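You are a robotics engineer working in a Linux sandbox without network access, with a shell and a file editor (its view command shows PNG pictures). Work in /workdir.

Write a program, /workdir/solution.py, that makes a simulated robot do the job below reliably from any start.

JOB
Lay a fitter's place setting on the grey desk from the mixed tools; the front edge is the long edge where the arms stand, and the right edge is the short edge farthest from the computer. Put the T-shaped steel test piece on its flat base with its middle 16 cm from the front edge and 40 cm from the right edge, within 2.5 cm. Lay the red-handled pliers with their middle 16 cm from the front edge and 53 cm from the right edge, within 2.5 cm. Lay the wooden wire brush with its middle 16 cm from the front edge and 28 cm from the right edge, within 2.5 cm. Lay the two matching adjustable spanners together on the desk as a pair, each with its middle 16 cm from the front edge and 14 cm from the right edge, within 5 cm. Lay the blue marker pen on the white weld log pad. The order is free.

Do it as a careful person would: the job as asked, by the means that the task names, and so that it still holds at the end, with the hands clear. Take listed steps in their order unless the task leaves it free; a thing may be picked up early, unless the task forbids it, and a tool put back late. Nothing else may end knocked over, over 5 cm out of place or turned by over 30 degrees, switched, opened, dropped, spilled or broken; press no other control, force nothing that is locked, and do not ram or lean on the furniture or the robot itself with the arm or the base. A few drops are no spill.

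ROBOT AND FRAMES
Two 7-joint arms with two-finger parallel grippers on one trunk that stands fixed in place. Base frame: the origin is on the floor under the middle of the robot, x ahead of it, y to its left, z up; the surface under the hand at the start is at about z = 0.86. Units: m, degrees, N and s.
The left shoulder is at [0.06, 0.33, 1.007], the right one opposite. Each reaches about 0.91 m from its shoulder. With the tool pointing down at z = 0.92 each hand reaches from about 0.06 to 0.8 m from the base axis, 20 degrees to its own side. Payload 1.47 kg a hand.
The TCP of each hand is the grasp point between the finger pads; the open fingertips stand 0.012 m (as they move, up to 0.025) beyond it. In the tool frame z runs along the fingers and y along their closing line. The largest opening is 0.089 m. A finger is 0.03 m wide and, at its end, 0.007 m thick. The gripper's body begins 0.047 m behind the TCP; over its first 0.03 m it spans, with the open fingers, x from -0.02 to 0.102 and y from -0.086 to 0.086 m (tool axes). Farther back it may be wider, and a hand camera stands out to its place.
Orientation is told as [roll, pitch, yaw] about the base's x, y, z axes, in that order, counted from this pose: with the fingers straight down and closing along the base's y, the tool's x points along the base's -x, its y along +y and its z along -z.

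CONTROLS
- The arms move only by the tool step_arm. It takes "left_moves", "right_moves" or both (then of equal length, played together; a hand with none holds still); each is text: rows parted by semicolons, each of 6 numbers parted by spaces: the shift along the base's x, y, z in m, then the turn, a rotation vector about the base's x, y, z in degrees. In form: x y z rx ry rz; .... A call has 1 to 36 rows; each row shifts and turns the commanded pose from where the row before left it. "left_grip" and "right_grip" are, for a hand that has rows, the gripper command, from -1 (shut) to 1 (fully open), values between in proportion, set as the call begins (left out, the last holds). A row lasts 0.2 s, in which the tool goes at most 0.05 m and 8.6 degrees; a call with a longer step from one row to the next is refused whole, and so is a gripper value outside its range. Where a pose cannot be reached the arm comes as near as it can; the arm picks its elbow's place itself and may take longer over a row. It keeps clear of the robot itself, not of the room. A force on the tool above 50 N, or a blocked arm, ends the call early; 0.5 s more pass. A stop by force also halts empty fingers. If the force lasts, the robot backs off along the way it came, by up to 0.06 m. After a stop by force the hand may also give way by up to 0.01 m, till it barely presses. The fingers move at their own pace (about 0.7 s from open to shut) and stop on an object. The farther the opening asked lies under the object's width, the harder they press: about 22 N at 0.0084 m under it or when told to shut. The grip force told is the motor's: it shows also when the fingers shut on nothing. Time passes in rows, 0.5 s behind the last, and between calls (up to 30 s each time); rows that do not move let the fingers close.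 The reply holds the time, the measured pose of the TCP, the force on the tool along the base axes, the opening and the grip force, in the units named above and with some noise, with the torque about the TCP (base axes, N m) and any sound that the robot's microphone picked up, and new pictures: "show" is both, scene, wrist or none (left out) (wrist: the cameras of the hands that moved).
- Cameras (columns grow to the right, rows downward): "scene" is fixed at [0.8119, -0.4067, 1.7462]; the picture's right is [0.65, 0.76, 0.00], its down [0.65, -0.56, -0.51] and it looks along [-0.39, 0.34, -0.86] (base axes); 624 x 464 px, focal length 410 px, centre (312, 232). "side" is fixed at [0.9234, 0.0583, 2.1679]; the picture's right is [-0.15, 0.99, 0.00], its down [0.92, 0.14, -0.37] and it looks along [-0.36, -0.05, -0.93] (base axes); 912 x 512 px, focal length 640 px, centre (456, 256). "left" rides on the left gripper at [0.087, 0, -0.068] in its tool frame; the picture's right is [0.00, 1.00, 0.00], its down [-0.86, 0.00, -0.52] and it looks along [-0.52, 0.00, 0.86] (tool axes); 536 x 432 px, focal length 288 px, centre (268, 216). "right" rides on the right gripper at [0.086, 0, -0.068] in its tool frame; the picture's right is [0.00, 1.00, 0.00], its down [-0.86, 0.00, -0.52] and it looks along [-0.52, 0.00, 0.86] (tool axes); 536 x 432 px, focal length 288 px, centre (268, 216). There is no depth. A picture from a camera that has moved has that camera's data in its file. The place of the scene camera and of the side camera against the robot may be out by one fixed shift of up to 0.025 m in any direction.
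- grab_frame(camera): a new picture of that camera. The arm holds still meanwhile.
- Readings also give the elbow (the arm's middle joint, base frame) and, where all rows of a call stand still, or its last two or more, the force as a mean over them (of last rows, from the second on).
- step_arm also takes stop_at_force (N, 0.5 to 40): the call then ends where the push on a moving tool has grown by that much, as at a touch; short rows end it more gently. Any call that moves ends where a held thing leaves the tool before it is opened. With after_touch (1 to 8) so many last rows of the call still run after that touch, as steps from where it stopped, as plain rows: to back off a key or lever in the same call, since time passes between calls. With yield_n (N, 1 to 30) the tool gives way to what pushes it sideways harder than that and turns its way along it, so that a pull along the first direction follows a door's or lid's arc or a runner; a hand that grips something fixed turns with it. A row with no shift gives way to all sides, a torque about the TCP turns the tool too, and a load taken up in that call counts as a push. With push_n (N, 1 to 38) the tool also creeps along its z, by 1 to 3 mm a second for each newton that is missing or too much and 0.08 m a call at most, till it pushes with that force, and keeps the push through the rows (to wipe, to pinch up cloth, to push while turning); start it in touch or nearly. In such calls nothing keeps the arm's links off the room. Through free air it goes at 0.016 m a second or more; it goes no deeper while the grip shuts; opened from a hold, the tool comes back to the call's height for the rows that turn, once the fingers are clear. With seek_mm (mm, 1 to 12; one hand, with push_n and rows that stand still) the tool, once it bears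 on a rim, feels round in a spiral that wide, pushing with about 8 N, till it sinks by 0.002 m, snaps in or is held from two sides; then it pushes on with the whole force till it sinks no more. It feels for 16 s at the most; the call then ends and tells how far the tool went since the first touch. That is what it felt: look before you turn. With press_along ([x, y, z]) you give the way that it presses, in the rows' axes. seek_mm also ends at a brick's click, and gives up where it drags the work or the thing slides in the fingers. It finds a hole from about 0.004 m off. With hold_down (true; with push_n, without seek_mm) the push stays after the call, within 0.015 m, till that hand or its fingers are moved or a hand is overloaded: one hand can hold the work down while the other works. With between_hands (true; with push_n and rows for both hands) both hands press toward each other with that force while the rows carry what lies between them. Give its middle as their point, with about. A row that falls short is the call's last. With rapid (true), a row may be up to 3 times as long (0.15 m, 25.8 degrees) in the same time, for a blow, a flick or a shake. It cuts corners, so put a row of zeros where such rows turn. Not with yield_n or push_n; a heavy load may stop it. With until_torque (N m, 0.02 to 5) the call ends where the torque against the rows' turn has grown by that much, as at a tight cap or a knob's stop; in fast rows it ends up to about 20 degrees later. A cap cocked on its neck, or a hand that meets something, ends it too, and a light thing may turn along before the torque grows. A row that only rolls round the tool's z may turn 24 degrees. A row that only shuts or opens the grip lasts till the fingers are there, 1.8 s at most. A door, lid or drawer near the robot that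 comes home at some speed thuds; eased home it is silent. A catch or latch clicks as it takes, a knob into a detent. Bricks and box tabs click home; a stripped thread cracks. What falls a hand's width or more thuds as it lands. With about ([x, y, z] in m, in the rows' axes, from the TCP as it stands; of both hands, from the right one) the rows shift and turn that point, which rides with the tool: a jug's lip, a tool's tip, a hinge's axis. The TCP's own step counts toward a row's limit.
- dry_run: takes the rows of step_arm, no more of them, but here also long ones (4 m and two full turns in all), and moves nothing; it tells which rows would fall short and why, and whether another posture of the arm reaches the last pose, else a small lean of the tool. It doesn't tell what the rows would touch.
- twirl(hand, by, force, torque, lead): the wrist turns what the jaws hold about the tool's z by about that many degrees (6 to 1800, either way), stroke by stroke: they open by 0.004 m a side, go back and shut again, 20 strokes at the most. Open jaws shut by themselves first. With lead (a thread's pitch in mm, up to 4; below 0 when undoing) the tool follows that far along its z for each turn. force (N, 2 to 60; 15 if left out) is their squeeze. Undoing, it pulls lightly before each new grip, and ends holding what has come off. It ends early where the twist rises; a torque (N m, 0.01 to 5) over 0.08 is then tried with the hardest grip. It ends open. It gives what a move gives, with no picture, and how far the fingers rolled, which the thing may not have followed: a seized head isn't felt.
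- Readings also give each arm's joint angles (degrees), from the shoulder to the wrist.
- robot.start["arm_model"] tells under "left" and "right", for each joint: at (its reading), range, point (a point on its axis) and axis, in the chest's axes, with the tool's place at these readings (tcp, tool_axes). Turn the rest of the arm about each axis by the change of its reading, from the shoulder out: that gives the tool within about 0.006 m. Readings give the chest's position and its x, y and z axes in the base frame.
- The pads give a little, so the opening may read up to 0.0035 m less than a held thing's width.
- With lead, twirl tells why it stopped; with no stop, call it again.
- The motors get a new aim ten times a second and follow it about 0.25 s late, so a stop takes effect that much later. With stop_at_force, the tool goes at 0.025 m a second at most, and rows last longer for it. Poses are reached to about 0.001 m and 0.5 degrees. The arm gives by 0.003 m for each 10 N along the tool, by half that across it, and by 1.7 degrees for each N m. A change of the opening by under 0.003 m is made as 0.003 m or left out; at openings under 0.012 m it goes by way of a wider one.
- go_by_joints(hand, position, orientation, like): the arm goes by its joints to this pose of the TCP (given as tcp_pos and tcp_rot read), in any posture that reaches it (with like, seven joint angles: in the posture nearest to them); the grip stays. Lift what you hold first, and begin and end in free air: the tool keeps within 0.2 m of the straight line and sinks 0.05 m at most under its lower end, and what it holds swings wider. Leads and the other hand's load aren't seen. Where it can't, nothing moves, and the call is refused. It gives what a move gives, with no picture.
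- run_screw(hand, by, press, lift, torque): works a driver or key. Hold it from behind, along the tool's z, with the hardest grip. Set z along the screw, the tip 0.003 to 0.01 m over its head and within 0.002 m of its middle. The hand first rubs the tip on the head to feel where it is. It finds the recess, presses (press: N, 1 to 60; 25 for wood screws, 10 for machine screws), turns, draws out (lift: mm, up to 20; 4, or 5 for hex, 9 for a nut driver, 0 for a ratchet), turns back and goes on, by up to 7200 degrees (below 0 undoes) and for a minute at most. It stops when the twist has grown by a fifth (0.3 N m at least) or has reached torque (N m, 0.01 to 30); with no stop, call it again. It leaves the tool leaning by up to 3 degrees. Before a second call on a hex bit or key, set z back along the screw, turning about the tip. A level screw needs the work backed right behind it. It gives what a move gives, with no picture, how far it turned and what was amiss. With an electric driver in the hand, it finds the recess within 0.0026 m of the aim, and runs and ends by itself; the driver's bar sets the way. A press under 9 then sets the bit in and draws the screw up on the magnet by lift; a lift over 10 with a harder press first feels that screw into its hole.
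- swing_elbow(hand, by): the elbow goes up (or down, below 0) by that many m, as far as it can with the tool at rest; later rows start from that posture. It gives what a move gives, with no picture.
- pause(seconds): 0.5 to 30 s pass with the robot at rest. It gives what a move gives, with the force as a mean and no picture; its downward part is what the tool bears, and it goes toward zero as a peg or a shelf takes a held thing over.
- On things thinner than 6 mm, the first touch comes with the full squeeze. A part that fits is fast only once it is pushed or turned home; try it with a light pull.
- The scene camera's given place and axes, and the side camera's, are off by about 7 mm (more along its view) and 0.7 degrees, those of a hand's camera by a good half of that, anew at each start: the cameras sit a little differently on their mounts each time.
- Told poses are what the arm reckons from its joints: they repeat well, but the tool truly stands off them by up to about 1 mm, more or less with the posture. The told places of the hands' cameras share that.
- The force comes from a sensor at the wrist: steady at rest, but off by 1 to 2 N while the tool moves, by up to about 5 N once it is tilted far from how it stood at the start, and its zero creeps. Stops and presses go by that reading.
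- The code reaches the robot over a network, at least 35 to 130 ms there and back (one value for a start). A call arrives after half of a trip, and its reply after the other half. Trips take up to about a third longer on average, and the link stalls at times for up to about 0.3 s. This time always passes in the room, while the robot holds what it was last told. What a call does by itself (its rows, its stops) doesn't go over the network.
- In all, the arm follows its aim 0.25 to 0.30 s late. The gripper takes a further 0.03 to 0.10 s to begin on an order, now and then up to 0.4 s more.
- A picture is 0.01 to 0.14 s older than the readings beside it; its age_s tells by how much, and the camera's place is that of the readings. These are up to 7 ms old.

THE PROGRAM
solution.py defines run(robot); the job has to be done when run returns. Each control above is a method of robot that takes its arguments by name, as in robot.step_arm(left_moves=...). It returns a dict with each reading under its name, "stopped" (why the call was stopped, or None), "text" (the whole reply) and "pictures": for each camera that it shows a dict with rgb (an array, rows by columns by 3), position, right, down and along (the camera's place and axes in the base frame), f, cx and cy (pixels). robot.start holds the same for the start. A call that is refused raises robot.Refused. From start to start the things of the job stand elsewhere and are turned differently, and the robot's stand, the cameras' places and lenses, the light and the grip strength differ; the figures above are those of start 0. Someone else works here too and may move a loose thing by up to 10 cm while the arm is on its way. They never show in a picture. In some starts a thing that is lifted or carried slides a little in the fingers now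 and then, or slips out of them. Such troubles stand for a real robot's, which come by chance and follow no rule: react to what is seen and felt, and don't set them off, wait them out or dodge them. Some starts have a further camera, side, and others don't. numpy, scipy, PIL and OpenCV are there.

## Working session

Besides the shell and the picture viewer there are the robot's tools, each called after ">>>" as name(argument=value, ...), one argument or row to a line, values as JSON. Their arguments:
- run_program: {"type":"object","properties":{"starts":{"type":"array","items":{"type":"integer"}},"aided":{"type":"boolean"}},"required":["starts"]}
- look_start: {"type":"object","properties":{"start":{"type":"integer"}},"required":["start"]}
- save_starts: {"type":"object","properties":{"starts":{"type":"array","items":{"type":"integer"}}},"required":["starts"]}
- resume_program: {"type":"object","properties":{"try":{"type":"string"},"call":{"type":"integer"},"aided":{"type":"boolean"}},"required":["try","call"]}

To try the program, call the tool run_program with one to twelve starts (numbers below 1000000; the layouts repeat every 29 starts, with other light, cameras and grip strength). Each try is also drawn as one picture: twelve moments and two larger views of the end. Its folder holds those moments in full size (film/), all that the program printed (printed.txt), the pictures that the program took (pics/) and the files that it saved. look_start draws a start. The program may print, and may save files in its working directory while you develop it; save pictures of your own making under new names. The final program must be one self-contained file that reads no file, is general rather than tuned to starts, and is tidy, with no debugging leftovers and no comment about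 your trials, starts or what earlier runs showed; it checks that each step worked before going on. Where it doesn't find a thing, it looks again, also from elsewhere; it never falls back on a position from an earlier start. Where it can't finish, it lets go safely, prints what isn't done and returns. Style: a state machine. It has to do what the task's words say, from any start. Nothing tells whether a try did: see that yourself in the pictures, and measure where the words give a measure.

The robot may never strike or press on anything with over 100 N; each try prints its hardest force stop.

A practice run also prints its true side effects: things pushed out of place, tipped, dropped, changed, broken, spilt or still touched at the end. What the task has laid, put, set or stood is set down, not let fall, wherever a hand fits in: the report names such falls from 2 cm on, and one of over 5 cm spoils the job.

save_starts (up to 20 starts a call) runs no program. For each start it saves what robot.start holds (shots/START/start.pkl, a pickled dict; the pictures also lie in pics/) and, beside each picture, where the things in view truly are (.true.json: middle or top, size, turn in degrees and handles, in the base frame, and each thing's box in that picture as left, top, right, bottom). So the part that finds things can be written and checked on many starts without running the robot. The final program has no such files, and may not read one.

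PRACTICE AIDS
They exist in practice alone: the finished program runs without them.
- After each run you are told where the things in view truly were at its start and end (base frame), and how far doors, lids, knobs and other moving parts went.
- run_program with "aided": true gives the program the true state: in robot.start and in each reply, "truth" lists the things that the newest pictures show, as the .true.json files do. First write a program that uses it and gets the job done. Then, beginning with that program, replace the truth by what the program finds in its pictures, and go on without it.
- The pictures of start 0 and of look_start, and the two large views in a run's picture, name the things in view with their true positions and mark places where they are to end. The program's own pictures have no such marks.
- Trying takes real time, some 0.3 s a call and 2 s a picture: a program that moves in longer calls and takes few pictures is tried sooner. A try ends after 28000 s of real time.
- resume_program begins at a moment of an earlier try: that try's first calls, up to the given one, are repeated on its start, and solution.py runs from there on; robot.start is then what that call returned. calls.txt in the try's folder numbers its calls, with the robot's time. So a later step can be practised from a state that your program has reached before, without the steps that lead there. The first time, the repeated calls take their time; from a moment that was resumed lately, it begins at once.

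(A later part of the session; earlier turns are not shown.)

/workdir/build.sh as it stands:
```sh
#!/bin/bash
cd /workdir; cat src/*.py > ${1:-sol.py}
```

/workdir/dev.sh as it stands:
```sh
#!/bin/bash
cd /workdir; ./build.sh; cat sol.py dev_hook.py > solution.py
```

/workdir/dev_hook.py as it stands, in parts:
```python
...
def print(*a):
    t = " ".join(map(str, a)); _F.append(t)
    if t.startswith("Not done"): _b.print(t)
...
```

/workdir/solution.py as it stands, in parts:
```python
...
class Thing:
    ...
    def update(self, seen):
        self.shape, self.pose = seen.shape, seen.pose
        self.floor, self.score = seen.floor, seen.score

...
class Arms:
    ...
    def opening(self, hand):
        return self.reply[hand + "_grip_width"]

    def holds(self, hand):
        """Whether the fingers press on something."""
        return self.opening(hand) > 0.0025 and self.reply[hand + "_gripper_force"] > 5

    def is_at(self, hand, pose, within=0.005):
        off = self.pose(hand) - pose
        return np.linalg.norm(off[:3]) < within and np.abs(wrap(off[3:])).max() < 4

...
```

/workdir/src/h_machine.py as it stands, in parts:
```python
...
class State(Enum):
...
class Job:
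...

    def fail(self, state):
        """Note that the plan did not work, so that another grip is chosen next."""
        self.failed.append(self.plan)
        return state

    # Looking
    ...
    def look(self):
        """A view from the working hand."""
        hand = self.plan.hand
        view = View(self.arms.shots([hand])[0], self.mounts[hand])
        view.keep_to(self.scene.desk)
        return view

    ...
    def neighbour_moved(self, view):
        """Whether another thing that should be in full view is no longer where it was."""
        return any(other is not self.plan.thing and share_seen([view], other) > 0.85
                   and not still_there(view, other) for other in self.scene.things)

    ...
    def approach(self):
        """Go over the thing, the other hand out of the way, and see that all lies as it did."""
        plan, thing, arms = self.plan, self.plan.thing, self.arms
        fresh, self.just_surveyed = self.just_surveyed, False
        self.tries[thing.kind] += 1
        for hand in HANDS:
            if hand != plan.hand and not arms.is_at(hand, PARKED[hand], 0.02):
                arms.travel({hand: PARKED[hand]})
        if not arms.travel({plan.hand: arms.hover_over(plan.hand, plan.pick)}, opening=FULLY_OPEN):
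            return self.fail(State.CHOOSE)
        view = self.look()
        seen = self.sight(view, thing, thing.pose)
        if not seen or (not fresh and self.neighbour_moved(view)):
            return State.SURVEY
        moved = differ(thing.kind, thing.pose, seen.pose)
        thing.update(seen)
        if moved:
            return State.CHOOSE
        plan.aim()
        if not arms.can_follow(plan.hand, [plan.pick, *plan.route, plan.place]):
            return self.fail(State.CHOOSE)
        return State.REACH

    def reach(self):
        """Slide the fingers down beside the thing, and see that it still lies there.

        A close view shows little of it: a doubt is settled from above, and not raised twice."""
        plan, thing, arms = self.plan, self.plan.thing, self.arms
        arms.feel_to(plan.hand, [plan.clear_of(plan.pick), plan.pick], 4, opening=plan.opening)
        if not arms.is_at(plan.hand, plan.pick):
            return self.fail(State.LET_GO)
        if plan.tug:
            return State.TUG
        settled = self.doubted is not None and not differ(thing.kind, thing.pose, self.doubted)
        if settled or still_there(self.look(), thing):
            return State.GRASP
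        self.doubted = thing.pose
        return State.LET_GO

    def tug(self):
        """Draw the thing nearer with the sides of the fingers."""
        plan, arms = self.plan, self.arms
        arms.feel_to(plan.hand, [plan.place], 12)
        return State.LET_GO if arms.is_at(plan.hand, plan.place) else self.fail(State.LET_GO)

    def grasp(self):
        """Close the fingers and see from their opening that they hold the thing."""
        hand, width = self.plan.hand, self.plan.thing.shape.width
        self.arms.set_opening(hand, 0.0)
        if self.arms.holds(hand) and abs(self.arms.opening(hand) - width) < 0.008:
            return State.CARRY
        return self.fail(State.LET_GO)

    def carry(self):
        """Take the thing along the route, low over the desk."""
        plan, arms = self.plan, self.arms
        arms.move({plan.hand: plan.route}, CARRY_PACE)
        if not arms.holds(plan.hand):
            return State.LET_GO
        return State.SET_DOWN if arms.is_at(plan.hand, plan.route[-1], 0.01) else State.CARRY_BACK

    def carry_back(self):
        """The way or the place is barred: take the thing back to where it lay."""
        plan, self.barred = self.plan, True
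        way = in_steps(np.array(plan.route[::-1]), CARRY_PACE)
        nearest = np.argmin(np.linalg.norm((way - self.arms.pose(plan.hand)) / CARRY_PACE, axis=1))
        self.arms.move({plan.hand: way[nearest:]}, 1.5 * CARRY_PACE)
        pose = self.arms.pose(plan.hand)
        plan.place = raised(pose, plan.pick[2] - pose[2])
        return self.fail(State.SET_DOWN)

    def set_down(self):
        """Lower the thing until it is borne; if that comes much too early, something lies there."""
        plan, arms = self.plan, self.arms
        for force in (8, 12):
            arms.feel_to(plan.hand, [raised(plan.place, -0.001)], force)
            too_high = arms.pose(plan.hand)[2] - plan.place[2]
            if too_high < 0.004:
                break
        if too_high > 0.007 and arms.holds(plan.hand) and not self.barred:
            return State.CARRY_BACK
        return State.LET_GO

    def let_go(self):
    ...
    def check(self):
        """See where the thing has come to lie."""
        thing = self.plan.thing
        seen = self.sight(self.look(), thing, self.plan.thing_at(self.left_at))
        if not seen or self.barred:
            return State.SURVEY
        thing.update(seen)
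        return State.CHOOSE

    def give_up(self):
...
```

```bash
cd /workdir && cat runs/020_start20*/calls.txt | awk '{$1="";$2="";print}' | sort | uniq -c; cat runs/020_start2009/pics/009_left.json; echo; cat > seq.py <<'EOF'
import sys,glob,os,re
from collections import defaultdict
# Rebuild each try's sequence of attempts from the numbers of its calls and pictures.
for d in sorted(glob.glob(f'runs/{sys.argv[1]}_start*')):
    calls=[l.split() for l in open(d+'/calls.txt')]
    pics=defaultdict(list)
    for p in glob.glob(d+'/pics/*.png'):
        n,c=os.path.basename(p)[:-4].split('_')[:2]; pics[int(n)].append(c)
    print(d[-4:], 'dry',[int(c[0]) for c in calls if c[3]=='dry_run'],'| pics',' '.join(f"{n}{pics[n][0][0] if len(pics[n])==1 else 'B'}" for n in sorted(pics) if n))
EOF
python3 seq.py 020 | head -3
```

```text
     84   s dry_run
   1120   s step_arm

2001 dry [10, 22, 35, 48, 58, 71, 83] | pics 3B 5B 8B 12r 16r 25r 28r 32r 41r 45l 49l 58l 62r 66r 70r 74l 78l 86l 90r 94r 102r 104r 108r 116r 118B 121B 123B
2002 dry [10, 23, 36, 48, 60, 73] | pics 3B 5B 8B 12l 16l 25l 30r 34r 43r 47l 52l 61l 64l 67l 76l 79l 82l 90l 94r 98r 106r 108B 110B 113B
2003 dry [10, 22, 35, 49, 62, 77] | pics 3B 5B 8B 12l 17l 26l 29l 33l 42l 47r 51r 61r 65l 69l 77l 82r 85r 94r 97r 101l 104l 112l 115B 117B 119Bcat: runs/020_start2009/pics/009_left.json: No such file or directory
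```

```bash
cd /workdir && cp solution.py solution_v1_ok.py && python3 - <<'EOF'
def sub(old, new, path='src/h_machine.py'):
    s=open(path).read(); assert s.count(old)==1,(path,old,s.count(old)); open(path,'w').write(s.replace(old,new))
sub('''    def fail(self, state):
        """Note that the plan did not work, so that another grip is chosen next."""
        self.failed.append(self.plan)
        return state
''','''    def recover(self, state, why):
        """Tell which check did not pass, and name the state that deals with it."""
        print(f"Recovering ({self.plan.thing.kind.name}): {why}.")
        return state

    def fail(self, state, why):
        """Recover from a plan that did not work, so that another grip is chosen next."""
        self.failed.append(self.plan)
        return self.recover(state, why)
''')
sub('''            return self.fail(State.CHOOSE)
        view = self.look()
''','''            return self.fail(State.CHOOSE, "the hand did not get over it")
        view = self.look()
''')
sub('''        if not seen or (not fresh and self.neighbour_moved(view)):
            return State.SURVEY
''','''        if not seen or (not fresh and self.neighbour_moved(view)):
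            return self.recover(State.SURVEY, "it or a thing beside it is not seen where it was")
''')
sub('''        if moved:
            return State.CHOOSE
''','''        if moved:
            return self.recover(State.CHOOSE, "it lies elsewhere than it was seen before")
''')
sub('''            return self.fail(State.CHOOSE)
        return State.REACH
''','''            return self.fail(State.CHOOSE, "the arm cannot follow the planned way")
        return State.REACH
''')
sub('''        if not arms.is_at(plan.hand, plan.pick):
            return self.fail(State.LET_GO)
''','''        if not arms.is_at(plan.hand, plan.pick):
            return self.fail(State.LET_GO, "the fingers were stopped on their way down")
''')
sub('''        self.doubted = thing.pose
        return State.LET_GO
''','''        self.doubted = thing.pose
        return self.recover(State.LET_GO, "it is not seen between the fingers")
''')
sub('''        return State.LET_GO if arms.is_at(plan.hand, plan.place) else self.fail(State.LET_GO)
''','''        if not arms.is_at(plan.hand, plan.place):
            return self.fail(State.LET_GO, "the hand was stopped while drawing it nearer")
        return State.LET_GO
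''')
sub('''        if self.arms.holds(hand) and abs(self.arms.opening(hand) - width) < 0.008:
            return State.CARRY
        return self.fail(State.LET_GO)
''','''        if not self.arms.holds(hand) or abs(self.arms.opening(hand) - width) >= 0.008:
            return self.fail(State.LET_GO, "the fingers did not close to its width")
        return State.CARRY
''')
sub('''        if not arms.holds(plan.hand):
            return State.LET_GO
        return State.SET_DOWN if arms.is_at(plan.hand, plan.route[-1], 0.01) else State.CARRY_BACK
''','''        if not arms.holds(plan.hand):
            return self.recover(State.LET_GO, "it slipped out of the fingers on the way")
        if not arms.is_at(plan.hand, plan.route[-1], 0.01):
            return self.fail(State.CARRY_BACK, "the hand was stopped on the way")
        return State.SET_DOWN
''')
sub('''        return self.fail(State.SET_DOWN)
''','''        return State.SET_DOWN
''')
sub('''        if too_high > 0.007 and arms.holds(plan.hand) and not self.barred:
            return State.CARRY_BACK
        return State.LET_GO
''','''        if not arms.holds(plan.hand):
            return self.recover(State.LET_GO, "it slipped out of the fingers before it was down")
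        if too_high > 0.007 and not self.barred:
            return self.fail(State.CARRY_BACK, "it was borne before it was down")
        return State.LET_GO
''')
sub('''        if not seen or self.barred:
            return State.SURVEY
        thing.update(seen)
        return State.CHOOSE
''','''        if not seen:
            return self.recover(State.SURVEY, "it is not seen near where it was left")
        thing.update(seen)
        return State.SURVEY if self.barred else State.CHOOSE
''')
EOF
./build.sh solution.py; python3 -c "import solution"; awk 'length>100' solution.py; diff solution_v1_ok.py solution.py | head -150
```

```text
1244,1246c1244,1246
<     def fail(self, state):
<         """Note that the plan did not work, so that another grip is chosen next."""
<         self.failed.append(self.plan)
---
>     def recover(self, state, why):
>         """Tell which check did not pass, and name the state that deals with it."""
>         print(f"Recovering ({self.plan.thing.kind.name}): {why}.")
1248a1249,1253
>     def fail(self, state, why):
>         """Recover from a plan that did not work, so that another grip is chosen next."""
>         self.failed.append(self.plan)
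>         return self.recover(state, why)
> 
1318c1323
<             return self.fail(State.CHOOSE)
---
>             return self.fail(State.CHOOSE, "the hand did not get over it")
1322c1327
<             return State.SURVEY
---
>             return self.recover(State.SURVEY, "it or a thing beside it is not seen where it was")
1326c1331
<             return State.CHOOSE
---
>             return self.recover(State.CHOOSE, "it lies elsewhere than it was seen before")
1329c1334
<             return self.fail(State.CHOOSE)
---
>             return self.fail(State.CHOOSE, "the arm cannot follow the planned way")
1339c1344
<             return self.fail(State.LET_GO)
---
>             return self.fail(State.LET_GO, "the fingers were stopped on their way down")
1346c1351
<         return State.LET_GO
---
>         return self.recover(State.LET_GO, "it is not seen between the fingers")
1352c1357,1359
<         return State.LET_GO if arms.is_at(plan.hand, plan.place) else self.fail(State.LET_GO)
---
>         if not arms.is_at(plan.hand, plan.place):
>             return self.fail(State.LET_GO, "the hand was stopped while drawing it nearer")
>         return State.LET_GO
1358,1360c1365,1367
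<         if self.arms.holds(hand) and abs(self.arms.opening(hand) - width) < 0.008:
<             return State.CARRY
<         return self.fail(State.LET_GO)
---
>         if not self.arms.holds(hand) or abs(self.arms.opening(hand) - width) >= 0.008:
>             return self.fail(State.LET_GO, "the fingers did not close to its width")
>         return State.CARRY
1367,1368c1374,1377
<             return State.LET_GO
<         return State.SET_DOWN if arms.is_at(plan.hand, plan.route[-1], 0.01) else State.CARRY_BACK
---
>             return self.recover(State.LET_GO, "it slipped out of the fingers on the way")
>         if not arms.is_at(plan.hand, plan.route[-1], 0.01):
>             return self.fail(State.CARRY_BACK, "the hand was stopped on the way")
>         return State.SET_DOWN
1378c1387
<         return self.fail(State.SET_DOWN)
---
>         return State.SET_DOWN
1388,1389c1397,1400
<         if too_high > 0.007 and arms.holds(plan.hand) and not self.barred:
<             return State.CARRY_BACK
---
>         if not arms.holds(plan.hand):
>             return self.recover(State.LET_GO, "it slipped out of the fingers before it was down")
>         if too_high > 0.007 and not self.barred:
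>             return self.fail(State.CARRY_BACK, "it was borne before it was down")
1406,1407c1417,1418
<         if not seen or self.barred:
<             return State.SURVEY
---
>         if not seen:
>             return self.recover(State.SURVEY, "it is not seen near where it was left")
1409c1420
<         return State.CHOOSE
---
>         return State.SURVEY if self.barred else State.CHOOSE
```

>>> run_program(
  starts=[2013,2014,2015,2016,2017,2018,2019,2020,2021,2022,2023,2024],
)

```text
start 2013: the program ran to its end; ended at 242 s after 109 calls; force stops 0; side effects: none; picture: runs/021_start2013/film.png
truly, at the start (base frame, m): steel test piece middle [0.598, 0.057, 0.882], turned 90.0 degrees; grey desk top top [0.59, -0.15, 0.86], turned 0.0 degrees; pliers middle [0.336, 0.153, 0.868], turned 0.0 degrees; wire brush middle [0.699, -0.385, 0.88], turned 0.0 degrees; adjustable spanner middle [0.739, -0.265, 0.868], turned -18.0 degrees; adjustable spanner middle [0.723, -0.02, 0.868], turned 78.0 degrees; marker pen middle [0.357, 0.301, 0.869], turned -69.0 degrees; weld log pad middle [0.733, 0.263, 0.866], turned 78.0 degrees
truly, at the end (base frame, m): steel test piece middle [0.411, -0.048, 0.882], turned 0.0 degrees; grey desk top top [0.59, -0.15, 0.86], turned 0.0 degrees; pliers middle [0.41, 0.073, 0.868], turned 0.0 degrees; wire brush middle [0.407, -0.169, 0.88], turned 0.0 degrees; adjustable spanner middle [0.409, -0.342, 0.868], turned 1.0 degrees; adjustable spanner middle [0.407, -0.277, 0.868], turned -1.0 degrees; marker pen middle [0.731, 0.268, 0.881], turned -101.0 degrees; weld log pad middle [0.733, 0.263, 0.866], turned 78.0 degrees; spanner middle [0.73, -0.159, 0.864], turned 0.0 degrees
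truly, parts that move: desk drawer slides from 0 (shut) to 85 (open) mm: 0 at the start, 0 to 0 on the way, 0 at the end
Recovering (adjustable spanner): it is not seen between the fingers.

start 2014: the program ran to its end; ended at 223 s after 92 calls; force stops 0; side effects: none; picture: runs/021_start2014/film.png
truly, at the start (base frame, m): steel test piece middle [0.338, 0.007, 0.882], turned 90.0 degrees; grey desk top top [0.54, -0.2, 0.86], turned 0.0 degrees; pliers middle [0.343, 0.111, 0.868], turned 0.0 degrees; wire brush middle [0.68, -0.41, 0.88], turned 0.0 degrees; adjustable spanner middle [0.619, -0.27, 0.868], turned 0.0 degrees; adjustable spanner middle [0.734, -0.055, 0.868], turned 179.0 degrees; marker pen middle [0.314, 0.226, 0.869], turned 179.0 degrees; weld log pad middle [0.646, 0.21, 0.866], turned 42.0 degrees; spanner middle [0.649, -0.165, 0.864], turned 0.0 degrees
truly, at the end (base frame, m): steel test piece middle [0.363, -0.099, 0.882], turned 0.0 degrees; grey desk top top [0.54, -0.2, 0.86], turned 0.0 degrees; pliers middle [0.361, 0.024, 0.868], turned 0.0 degrees; wire brush middle [0.357, -0.219, 0.88], turned 0.0 degrees; adjustable spanner middle [0.362, -0.392, 0.868], turned 0.0 degrees; adjustable spanner middle [0.364, -0.328, 0.868], turned 0.0 degrees; marker pen middle [0.648, 0.213, 0.881], turned -138.0 degrees; weld log pad middle [0.646, 0.21, 0.866], turned 42.0 degrees; spanner middle [0.649, -0.165, 0.864], turned 0.0 degrees
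truly, parts that move: desk drawer slides from 0 (shut) to 85 (open) mm: 0 at the start, 0 to 0 on the way, 0 at the end

start 2015: the program ran to its end; ended at 228 s after 101 calls; force stops 0; side effects: none; picture: runs/021_start2015/film.png
truly, at the start (base frame, m): steel test piece middle [0.451, 0.012, 0.882], turned 90.0 degrees; grey desk top top [0.54, -0.1, 0.86], turned 0.0 degrees; pliers middle [0.281, 0.167, 0.868], turned 0.0 degrees; wire brush middle [0.664, -0.363, 0.88], turned 0.0 degrees; adjustable spanner middle [0.74, -0.174, 0.868], turned 151.0 degrees; adjustable spanner middle [0.615, 0.04, 0.868], turned 0.0 degrees; marker pen middle [0.388, 0.35, 0.869], turned -134.0 degrees; weld log pad middle [0.586, 0.27, 0.866], turned 118.0 degrees; spanner middle [0.645, -0.065, 0.864], turned 0.0 degrees
truly, at the end (base frame, m): steel test piece middle [0.362, 0.001, 0.882], turned 0.0 degrees; grey desk top top [0.54, -0.1, 0.86], turned 0.0 degrees; pliers middle [0.36, 0.122, 0.868], turned -1.0 degrees; wire brush middle [0.36, -0.119, 0.878], turned 0.0 degrees; adjustable spanner middle [0.358, -0.291, 0.868], turned 180.0 degrees; adjustable spanner middle [0.359, -0.227, 0.868], turned 180.0 degrees; marker pen middle [0.585, 0.269, 0.881], turned -61.0 degrees; weld log pad middle [0.586, 0.27, 0.866], turned 118.0 degrees; spanner middle [0.645, -0.065, 0.864], turned 0.0 degrees
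truly, parts that move: desk drawer slides from 0 (shut) to 85 (open) mm: 0 at the start, 0 to 0 on the way, 0 at the end
Recovering (wire brush): it slipped out of the fingers on the way.

start 2016: the program ran to its end; ended at 245 s after 107 calls; force stops 0; side effects: none; picture: runs/021_start2016/film.png
truly, at the start (base frame, m): steel test piece middle [0.483, 0.073, 0.882], turned 90.0 degrees; grey desk top top [0.59, -0.1, 0.86], turned 0.0 degrees; pliers middle [0.414, 0.322, 0.868], turned 0.0 degrees; wire brush middle [0.686, -0.323, 0.88], turned 0.0 degrees; adjustable spanner middle [0.721, -0.218, 0.868], turned -30.0 degrees; adjustable spanner middle [0.718, 0.009, 0.868], turned -37.0 degrees; marker pen middle [0.28, 0.35, 0.869], turned 74.0 degrees; weld log pad middle [0.682, 0.269, 0.866], turned 75.0 degrees; spanner middle [0.73, -0.107, 0.864], turned 0.0 degrees
truly, at the end (base frame, m): steel test piece middle [0.409, 0.002, 0.882], turned 0.0 degrees; grey desk top top [0.59, -0.1, 0.86], turned 0.0 degrees; pliers middle [0.409, 0.122, 0.868], turned -1.0 degrees; wire brush middle [0.408, -0.118, 0.88], turned 0.0 degrees; adjustable spanner middle [0.409, -0.228, 0.868], turned -1.0 degrees; adjustable spanner middle [0.405, -0.292, 0.868], turned 0.0 degrees; marker pen middle [0.682, 0.265, 0.881], turned 75.0 degrees; weld log pad middle [0.682, 0.269, 0.866], turned 75.0 degrees
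truly, parts that move: desk drawer slides from 0 (shut) to 85 (open) mm: 0 at the start, 0 to 0 on the way, 0 at the end
Recovering (adjustable spanner): the fingers were stopped on their way down.
Recovering (adjustable spanner): it is not seen between the fingers.

start 2017: the program ran to its end; ended at 274 s after 121 calls; force stops 0; side effects: none; picture: runs/021_start2017/film.png
truly, at the start (base frame, m): steel test piece middle [0.485, 0.041, 0.882], turned 90.0 degrees; grey desk top top [0.59, -0.15, 0.86], turned 0.0 degrees; pliers middle [0.41, 0.167, 0.868], turned 0.0 degrees; wire brush middle [0.586, -0.301, 0.88], turned 0.0 degrees; adjustable spanner middle [0.715, -0.231, 0.868], turned 176.0 degrees; adjustable spanner middle [0.7, -0.058, 0.868], turned 0.0 degrees; marker pen middle [0.47, 0.268, 0.869], turned -73.0 degrees; weld log pad middle [0.762, 0.282, 0.866], turned -129.0 degrees
truly, at the end (base frame, m): steel test piece middle [0.412, -0.048, 0.882], turned 0.0 degrees; grey desk top top [0.59, -0.15, 0.86], turned 0.0 degrees; pliers middle [0.419, 0.073, 0.868], turned 0.0 degrees; wire brush middle [0.41, -0.168, 0.88], turned 0.0 degrees; adjustable spanner middle [0.412, -0.341, 0.868], turned 180.0 degrees; adjustable spanner middle [0.411, -0.276, 0.868], turned -180.0 degrees; marker pen middle [0.754, 0.288, 0.88], turned -130.0 degrees; weld log pad middle [0.759, 0.284, 0.866], turned -130.0 degrees; spanner middle [0.73, -0.163, 0.864], turned 0.0 degrees
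truly, parts that move: desk drawer slides from 0 (shut) to 85 (open) mm: 0 at the start, 0 to 0 on the way, 0 at the end
Recovering (adjustable spanner): it slipped out of the fingers on the way.
Recovering (steel test piece): it slipped out of the fingers on the way.
Recovering (pliers): it is not seen between the fingers.

start 2018: the program ran to its end; ended at 325 s after 144 calls; force stops 0; side effects: none; picture: runs/021_start2018/film.png
truly, at the start (base frame, m): steel test piece middle [0.569, 0.081, 0.882], turned 90.0 degrees; grey desk top top [0.59, -0.15, 0.86], turned 0.0 degrees; pliers middle [0.375, 0.186, 0.868], turned 0.0 degrees; wire brush middle [0.535, -0.404, 0.88], turned 0.0 degrees; adjustable spanner middle [0.713, -0.289, 0.868], turned 13.0 degrees; adjustable spanner middle [0.742, -0.066, 0.868], turned -162.0 degrees; marker pen middle [0.36, 0.314, 0.869], turned 133.0 degrees; weld log pad middle [0.82, 0.266, 0.866], turned -137.0 degrees
truly, at the end (base frame, m): steel test piece middle [0.424, -0.047, 0.882], turned 6.0 degrees; grey desk top top [0.59, -0.15, 0.86], turned 0.0 degrees; pliers middle [0.413, 0.071, 0.868], turned 1.0 degrees; wire brush middle [0.409, -0.171, 0.88], turned 0.0 degrees; adjustable spanner middle [0.413, -0.279, 0.868], turned 0.0 degrees; adjustable spanner middle [0.412, -0.344, 0.868], turned 0.0 degrees; marker pen middle [0.823, 0.266, 0.881], turned 28.0 degrees; weld log pad middle [0.82, 0.266, 0.866], turned -137.0 degrees; spanner middle [0.73, -0.163, 0.864], turned 1.0 degrees
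truly, parts that move: desk drawer slides from 0 (shut) to 85 (open) mm: 0 at the start, 0 to 0 on the way, 0 at the end
Recovering (adjustable spanner): the fingers were stopped on their way down.
Recovering (steel test piece): it slipped out of the fingers on the way.
Recovering (steel test piece): it slipped out of the fingers on the way.
Recovering (adjustable spanner): it slipped out of the fingers on the way.
Recovering (adjustable spanner): it slipped out of the fingers on the way.
Recovering (adjustable spanner): the fingers were stopped on their way down.

start 2019: the program ran to its end; ended at 255 s after 114 calls; force stops 0; side effects: none; picture: runs/021_start2019/film.png
truly, at the start (base frame, m): steel test piece middle [0.541, 0.122, 0.882], turned 90.0 degrees; grey desk top top [0.59, -0.1, 0.86], turned 0.0 degrees; pliers middle [0.331, 0.093, 0.868], turned 0.0 degrees; wire brush middle [0.76, -0.339, 0.88], turned 0.0 degrees; adjustable spanner middle [0.755, -0.158, 0.868], turned -14.0 degrees; adjustable spanner middle [0.783, 0.014, 0.868], turned -179.0 degrees; marker pen middle [0.394, 0.299, 0.869], turned -178.0 degrees; weld log pad middle [0.681, 0.322, 0.866], turned -93.0 degrees
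truly, at the end (base frame, m): steel test piece middle [0.412, -0.002, 0.882], turned 0.0 degrees; grey desk top top [0.59, -0.1, 0.86], turned 0.0 degrees; pliers middle [0.41, 0.12, 0.868], turned 0.0 degrees; wire brush middle [0.412, -0.121, 0.88], turned 0.0 degrees; adjustable spanner middle [0.411, -0.295, 0.868], turned -1.0 degrees; adjustable spanner middle [0.408, -0.231, 0.868], turned 0.0 degrees; marker pen middle [0.682, 0.321, 0.881], turned -93.0 degrees; weld log pad middle [0.681, 0.322, 0.866], turned -93.0 degrees
truly, parts that move: desk drawer slides from 0 (shut) to 85 (open) mm: 0 at the start, 0 to 0 on the way, 0 at the end
Recovering (adjustable spanner): it slipped out of the fingers on the way.
Recovering (steel test piece): it slipped out of the fingers on the way.

start 2020: the program ran to its end; ended at 242 s after 111 calls; force stops 0; side effects: none; picture: runs/021_start2020/film.png
truly, at the start (base frame, m): steel test piece middle [0.463, -0.08, 0.882], turned 90.0 degrees; grey desk top top [0.54, -0.15, 0.86], turned 0.0 degrees; pliers middle [0.408, 0.159, 0.868], turned 0.0 degrees; wire brush middle [0.573, -0.278, 0.88], turned 0.0 degrees; adjustable spanner middle [0.716, -0.212, 0.868], turned -179.0 degrees; adjustable spanner middle [0.709, -0.005, 0.868], turned -8.0 degrees; marker pen middle [0.314, 0.34, 0.869], turned -33.0 degrees; weld log pad middle [0.726, 0.279, 0.866], turned -2.0 degrees; spanner middle [0.645, -0.115, 0.864], turned 0.0 degrees
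truly, at the end (base frame, m): steel test piece middle [0.362, -0.052, 0.882], turned -180.0 degrees; grey desk top top [0.54, -0.15, 0.86], turned 0.0 degrees; pliers middle [0.362, 0.071, 0.868], turned -1.0 degrees; wire brush middle [0.358, -0.171, 0.88], turned 1.0 degrees; adjustable spanner middle [0.361, -0.342, 0.868], turned 179.0 degrees; adjustable spanner middle [0.36, -0.278, 0.868], turned 180.0 degrees; marker pen middle [0.702, 0.278, 0.88], turned -2.0 degrees; weld log pad middle [0.726, 0.279, 0.866], turned -2.0 degrees; spanner middle [0.645, -0.115, 0.864], turned 0.0 degrees
truly, parts that move: desk drawer slides from 0 (shut) to 85 (open) mm: 0 at the start, 0 to 0 on the way, 0 at the end
Recovering (marker pen): it is not seen between the fingers.
Recovering (wire brush): it slipped out of the fingers on the way.

start 2021: the program ran to its end; ended at 208 s after 89 calls; force stops 0; side effects: none; picture: runs/021_start2021/film.png
truly, at the start (base frame, m): steel test piece middle [0.627, 0.07, 0.882], turned 90.0 degrees; grey desk top top [0.59, -0.05, 0.86], turned 0.0 degrees; pliers middle [0.472, 0.245, 0.868], turned 0.0 degrees; wire brush middle [0.793, -0.274, 0.88], turned 0.0 degrees; adjustable spanner middle [0.833, -0.127, 0.868], turned 27.0 degrees; adjustable spanner middle [0.813, 0.054, 0.868], turned -5.0 degrees; marker pen middle [0.507, 0.342, 0.869], turned -158.0 degrees; weld log pad middle [0.817, 0.374, 0.866], turned -2.0 degrees
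truly, at the end (base frame, m): steel test piece middle [0.408, 0.05, 0.882], turned 0.0 degrees; grey desk top top [0.59, -0.05, 0.86], turned 0.0 degrees; pliers middle [0.411, 0.172, 0.868], turned -1.0 degrees; wire brush middle [0.409, -0.07, 0.88], turned 0.0 degrees; adjustable spanner middle [0.406, -0.178, 0.868], turned 0.0 degrees; adjustable spanner middle [0.408, -0.245, 0.868], turned 0.0 degrees; marker pen middle [0.814, 0.374, 0.881], turned 178.0 degrees; weld log pad middle [0.817, 0.374, 0.866], turned -2.0 degrees
truly, parts that move: desk drawer slides from 0 (shut) to 85 (open) mm: 0 at the start, 0 to 0 on the way, 0 at the end

start 2022: the program ran to its end; ended at 275 s after 122 calls; force stops 0; side effects: none; picture: runs/021_start2022/film.png
truly, at the start (base frame, m): steel test piece middle [0.445, -0.02, 0.882], turned 90.0 degrees; grey desk top top [0.54, -0.2, 0.86], turned 0.0 degrees; pliers middle [0.41, 0.175, 0.868], turned 0.0 degrees; wire brush middle [0.524, -0.354, 0.88], turned 0.0 degrees; adjustable spanner middle [0.804, -0.283, 0.868], turned 161.0 degrees; adjustable spanner middle [0.782, -0.075, 0.868], turned 17.0 degrees; marker pen middle [0.35, 0.271, 0.869], turned 152.0 degrees; weld log pad middle [0.647, 0.235, 0.866], turned 8.0 degrees
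truly, at the end (base frame, m): steel test piece middle [0.359, -0.1, 0.882], turned 0.0 degrees; grey desk top top [0.54, -0.2, 0.86], turned 0.0 degrees; pliers middle [0.36, 0.022, 0.868], turned -1.0 degrees; wire brush middle [0.355, -0.22, 0.88], turned 0.0 degrees; adjustable spanner middle [0.361, -0.394, 0.868], turned -180.0 degrees; adjustable spanner middle [0.358, -0.328, 0.868], turned 178.0 degrees; marker pen middle [0.646, 0.236, 0.881], turned -172.0 degrees; weld log pad middle [0.647, 0.235, 0.866], turned 8.0 degrees; spanner middle [0.727, -0.165, 0.864], turned 0.0 degrees
truly, parts that move: desk drawer slides from 0 (shut) to 85 (open) mm: 0 at the start, 0 to 0 on the way, 0 at the end
Recovering (wire brush): it slipped out of the fingers on the way.
Recovering (adjustable spanner): it is not seen between the fingers.
Recovering (adjustable spanner): it slipped out of the fingers before it was down.

start 2023: the program ran to its end; ended at 247 s after 97 calls; force stops 0; side effects: none; picture: runs/021_start2023/film.png
truly, at the start (base frame, m): steel test piece middle [0.525, 0.065, 0.882], turned 90.0 degrees; grey desk top top [0.54, -0.1, 0.86], turned 0.0 degrees; pliers middle [0.325, 0.258, 0.868], turned 0.0 degrees; wire brush middle [0.645, -0.27, 0.88], turned 0.0 degrees; adjustable spanner middle [0.745, -0.17, 0.868], turned 0.0 degrees; adjustable spanner middle [0.793, 0.01, 0.868], turned -9.0 degrees; marker pen middle [0.514, 0.375, 0.869], turned 72.0 degrees; weld log pad middle [0.752, 0.327, 0.866], turned -124.0 degrees
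truly, at the end (base frame, m): steel test piece middle [0.362, 0.001, 0.882], turned 0.0 degrees; grey desk top top [0.54, -0.1, 0.86], turned 0.0 degrees; pliers middle [0.362, 0.124, 0.868], turned 0.0 degrees; wire brush middle [0.359, -0.119, 0.88], turned 0.0 degrees; adjustable spanner middle [0.362, -0.292, 0.868], turned 0.0 degrees; adjustable spanner middle [0.793, 0.01, 0.868], turned -9.0 degrees; marker pen middle [0.753, 0.323, 0.881], turned 56.0 degrees; weld log pad middle [0.752, 0.327, 0.866], turned -124.0 degrees
truly, parts that move: desk drawer slides from 0 (shut) to 85 (open) mm: 0 at the start, 0 to 0 on the way, 0 at the end
Not done: the adjustable spanner was not found.

start 2024: the program ran to its end; ended at 222 s after 99 calls; force stops 0; side effects: none; picture: runs/021_start2024/film.png
truly, at the start (base frame, m): steel test piece middle [0.454, 0.046, 0.882], turned 90.0 degrees; grey desk top top [0.59, -0.15, 0.86], turned 0.0 degrees; pliers middle [0.389, 0.173, 0.868], turned 0.0 degrees; wire brush middle [0.592, -0.413, 0.88], turned 0.0 degrees; adjustable spanner middle [0.832, -0.276, 0.868], turned -166.0 degrees; adjustable spanner middle [0.811, 0.02, 0.868], turned -168.0 degrees; marker pen middle [0.368, 0.284, 0.869], turned 88.0 degrees; weld log pad middle [0.612, 0.262, 0.866], turned 177.0 degrees; spanner middle [0.73, -0.147, 0.864], turned 0.0 degrees
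truly, at the end (base frame, m): steel test piece middle [0.41, -0.054, 0.882], turned -1.0 degrees; grey desk top top [0.59, -0.15, 0.86], turned 0.0 degrees; pliers middle [0.412, 0.068, 0.868], turned 1.0 degrees; wire brush middle [0.406, -0.174, 0.88], turned -1.0 degrees; adjustable spanner middle [0.408, -0.346, 0.868], turned 179.0 degrees; adjustable spanner middle [0.403, -0.282, 0.868], turned -180.0 degrees; marker pen middle [0.616, 0.256, 0.881], turned -3.0 degrees; weld log pad middle [0.612, 0.262, 0.866], turned 177.0 degrees; spanner middle [0.73, -0.147, 0.864], turned 0.0 degrees
truly, parts that move: desk drawer slides from 0 (shut) to 85 (open) mm: 0 at the start, 0 to 0 on the way, 0 at the end
Recovering (pliers): it slipped out of the fingers on the way.
```

```bash
cd /workdir && ls runs/021_start2023/pics/*.png | xargs -n1 basename | tr '\n' ' '; cat runs/021_start2023/pics/003_left.json; echo; cat t_find.py; cat dataset.py | head -60; python3 - <<'EOF'
import cv2,numpy as np,glob
d='/workdir/runs/021_start2023/pics/'
fs=sorted(glob.glob(d+'*_left.png'))[1:4]+sorted(glob.glob(d+'*_right.png'))[1:4]
im=[cv2.imread(f) for f in fs]
cv2.imwrite('/workdir/v/a.png',np.vstack([np.hstack(im[:3]),np.hstack(im[3:])]))
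print(fs)
EOF
```

```text
000_left.png 000_right.png 000_scene.png 000_side.png 003_left.png 003_right.png 005_left.png 005_right.png 008_left.png 008_right.png 011_left.png 011_right.png 013_left.png 013_right.png 016_left.png 016_right.png 018_left.png 018_right.png 021_left.png 021_right.png 025_right.png 029_right.png 038_right.png 042_left.png 046_left.png 055_left.png 058_left.png 062_left.png 070_left.png 074_right.png 078_right.png 086_right.png 090_left.png 094_left.png 102_left.png 104_left.png 104_right.png 107_left.png 107_right.png 109_left.png 109_right.png 112_left.png 112_right.png 114_left.png 114_right.png 116_left.png 116_right.png 118_left.png 118_right.png 121_left.png 121_right.png {"position": [0.5703, 0.2195, 1.2454], "right": [-0.0003, -1.0, -0.0004], "down": [-0.9456, 0.0001, 0.3252], "along": [-0.3252, 0.0005, -0.9456], "f": 288.1, "cx": 268.0, "cy": 216.0, "age_s": 0.028}
from dataset import *
import sol,cv2,time,sys
np.set_printoptions(precision=2,suppress=True,linewidth=200)
D=runs()
rows={k.name:[] for k in sol.KINDS}; false={k.name:[] for k in sol.KINDS}
for s,d in D.items():
    V,M=views(d); t=time.time()
    desk=sol.find_desk(V); tt=[t for t in d['things'] if 'desk' in t['name']][0]['top']
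    for v in V: v.keep_to(desk)
    known=[]
    for k in sol.KINDS:
        F=sol.find(V,k,desk[:2]+[.34,.41],[.34,.41],known,desk); known+=F[:k.count]
        T=[np.r_[t['centre'][:2],t['yaw']]+([0,0.008,0] if k is sol.PLIERS else 0) for t in d['things'] if t['name']==k.name.replace('plain ','')]
        if len(F)<k.count: print('MISSED',s,k.name)
        for i,f in enumerate(F):
            a=sol.cue_answers(V,k.looks[0],f.pose[None],f.floor)[0][:,0]
            if i<k.count:
                e=min([np.r_[(f.pose[:2]-q[:2])*1000,sol.wrap(f.pose[2]-q[2],k.period)] for q in T] or [np.zeros(3)],key=lambda x:abs(x).max())
                if abs(e).max()>8: print('WRONG',s,k.name,e)
                rows[k.name].append(np.r_[e,f.score,a])
            else: false[k.name].append(np.r_[s,f.pose,f.score,a])
    print(s,'desk err',np.r_[(desk[:2]-np.array(tt[:2])+[0.34,0.30])*1000,desk[2]],round(time.time()-t,1),known[-1].pose)
for k in rows:
    R=np.array(rows[k]); print(k,'err max',abs(R[:,:3]).max(0),'score min',R[:,3:].min(0),'mean',R[:,3:].mean(0))
    for f in sorted(false[k],key=lambda f:-f[4])[:3]: print('    false',f)
import pickle,glob,numpy as np
def runs():
    out={}
    for s in range(1,13):
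        out[s]=pickle.load(open(f'runs/006_start{s}/data.pkl','rb'))
    return out
def shot(v):
    import sol
    h=v['hand']
    return sol.Shot({'pictures':{h:v['pic']},h+'_tcp_pos':v['pos'],h+'_tcp_rot':v['rot'],h+'_grip_width':v['w']},h)
def views(d,tags=('start','survey')):
    import sol
    S=[shot(v) for v in d['views'] if v['tag'] in tags]
    M={h:sol.Mount([s for s in S if s.hand==h]) for h in sol.HANDS}
    return [sol.View(s,M[s.hand]) for s in S],M
['/workdir/runs/021_start2023/pics/003_left.png', '/workdir/runs/021_start2023/pics/005_left.png', '/workdir/runs/021_start2023/pics/008_left.png', '/workdir/runs/021_start2023/pics/003_right.png', '/workdir/runs/021_start2023/pics/005_right.png', '/workdir/runs/021_start2023/pics/008_right.png']
```

View /workdir/v/a.png

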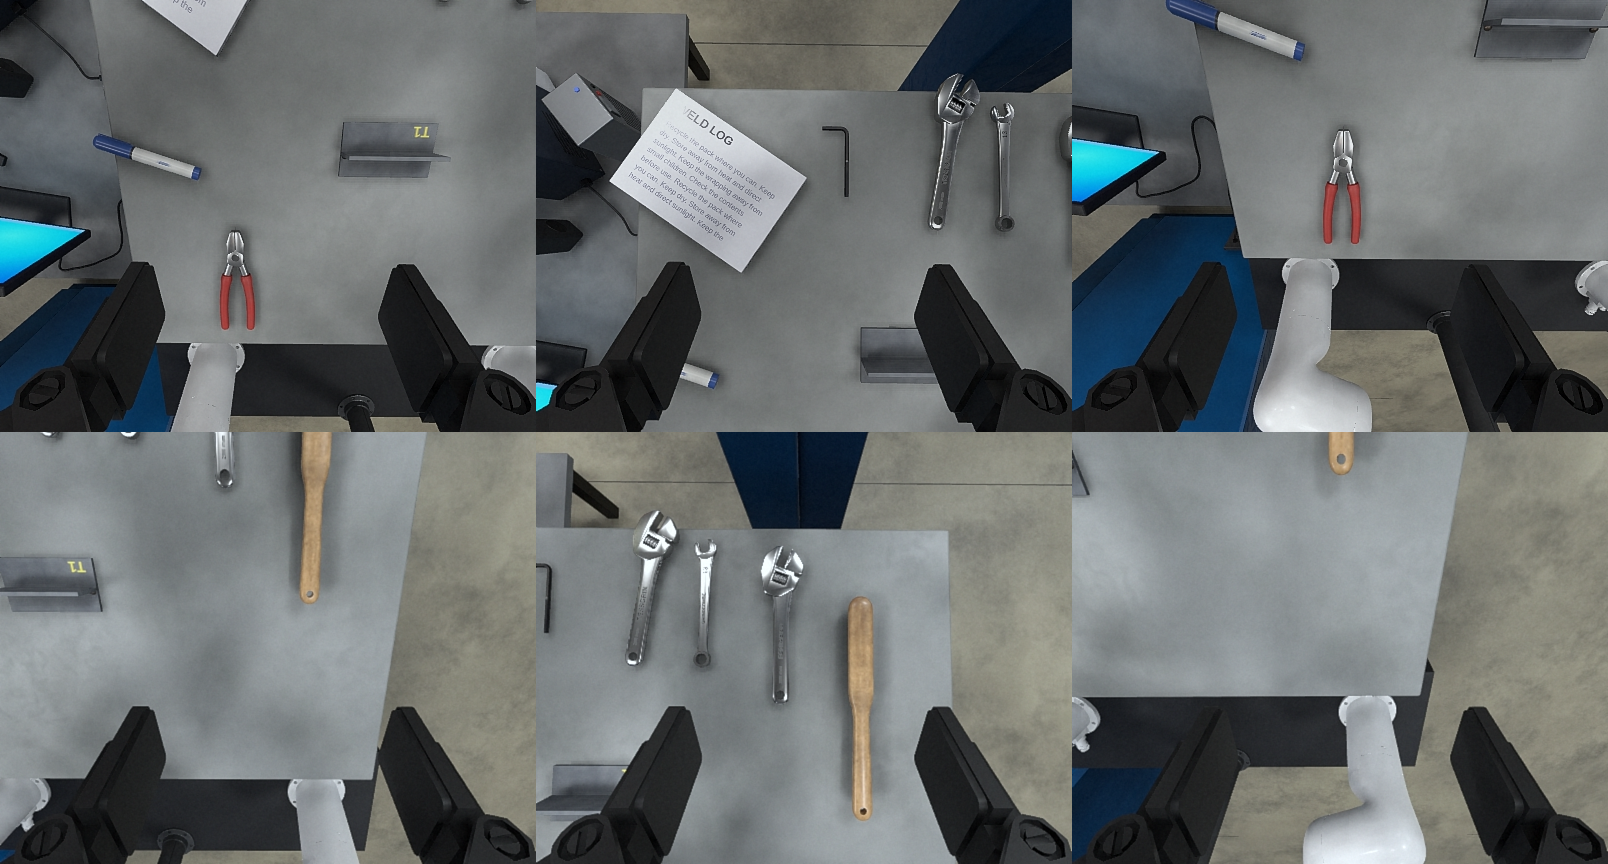

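```bash
cd /workdir && cp solution.py solution_v2.py && ./dev.sh
```

```text
(no output)
```

>>> run_program(
  starts=[2023],
  aided=true,
)

```text
start 2023: the program ran to its end; ended at 224 s after 96 calls; force stops 0; side effects: none; picture: runs/022_start2023/film.png
truly, at the start (base frame, m): steel test piece middle [0.525, 0.065, 0.882], turned 90.0 degrees; grey desk top top [0.54, -0.1, 0.86], turned 0.0 degrees; pliers middle [0.325, 0.258, 0.868], turned 0.0 degrees; wire brush middle [0.645, -0.27, 0.88], turned 0.0 degrees; adjustable spanner middle [0.745, -0.17, 0.868], turned 0.0 degrees; adjustable spanner middle [0.793, 0.01, 0.868], turned -9.0 degrees; marker pen middle [0.514, 0.375, 0.869], turned 72.0 degrees; weld log pad middle [0.752, 0.327, 0.866], turned -124.0 degrees
truly, at the end (base frame, m): steel test piece middle [0.363, 0.003, 0.882], turned 0.0 degrees; grey desk top top [0.54, -0.1, 0.86], turned 0.0 degrees; pliers middle [0.363, 0.124, 0.868], turned 0.0 degrees; wire brush middle [0.358, -0.118, 0.88], turned 0.0 degrees; adjustable spanner middle [0.361, -0.291, 0.868], turned 0.0 degrees; adjustable spanner middle [0.793, 0.01, 0.868], turned -9.0 degrees; marker pen middle [0.754, 0.322, 0.881], turned 57.0 degrees; weld log pad middle [0.752, 0.327, 0.866], turned -124.0 degrees
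truly, parts that move: desk drawer slides from 0 (shut) to 85 (open) mm: 0 at the start, 0 to 0 on the way, 0 at the end
Not done: the adjustable spanner was not found.
```

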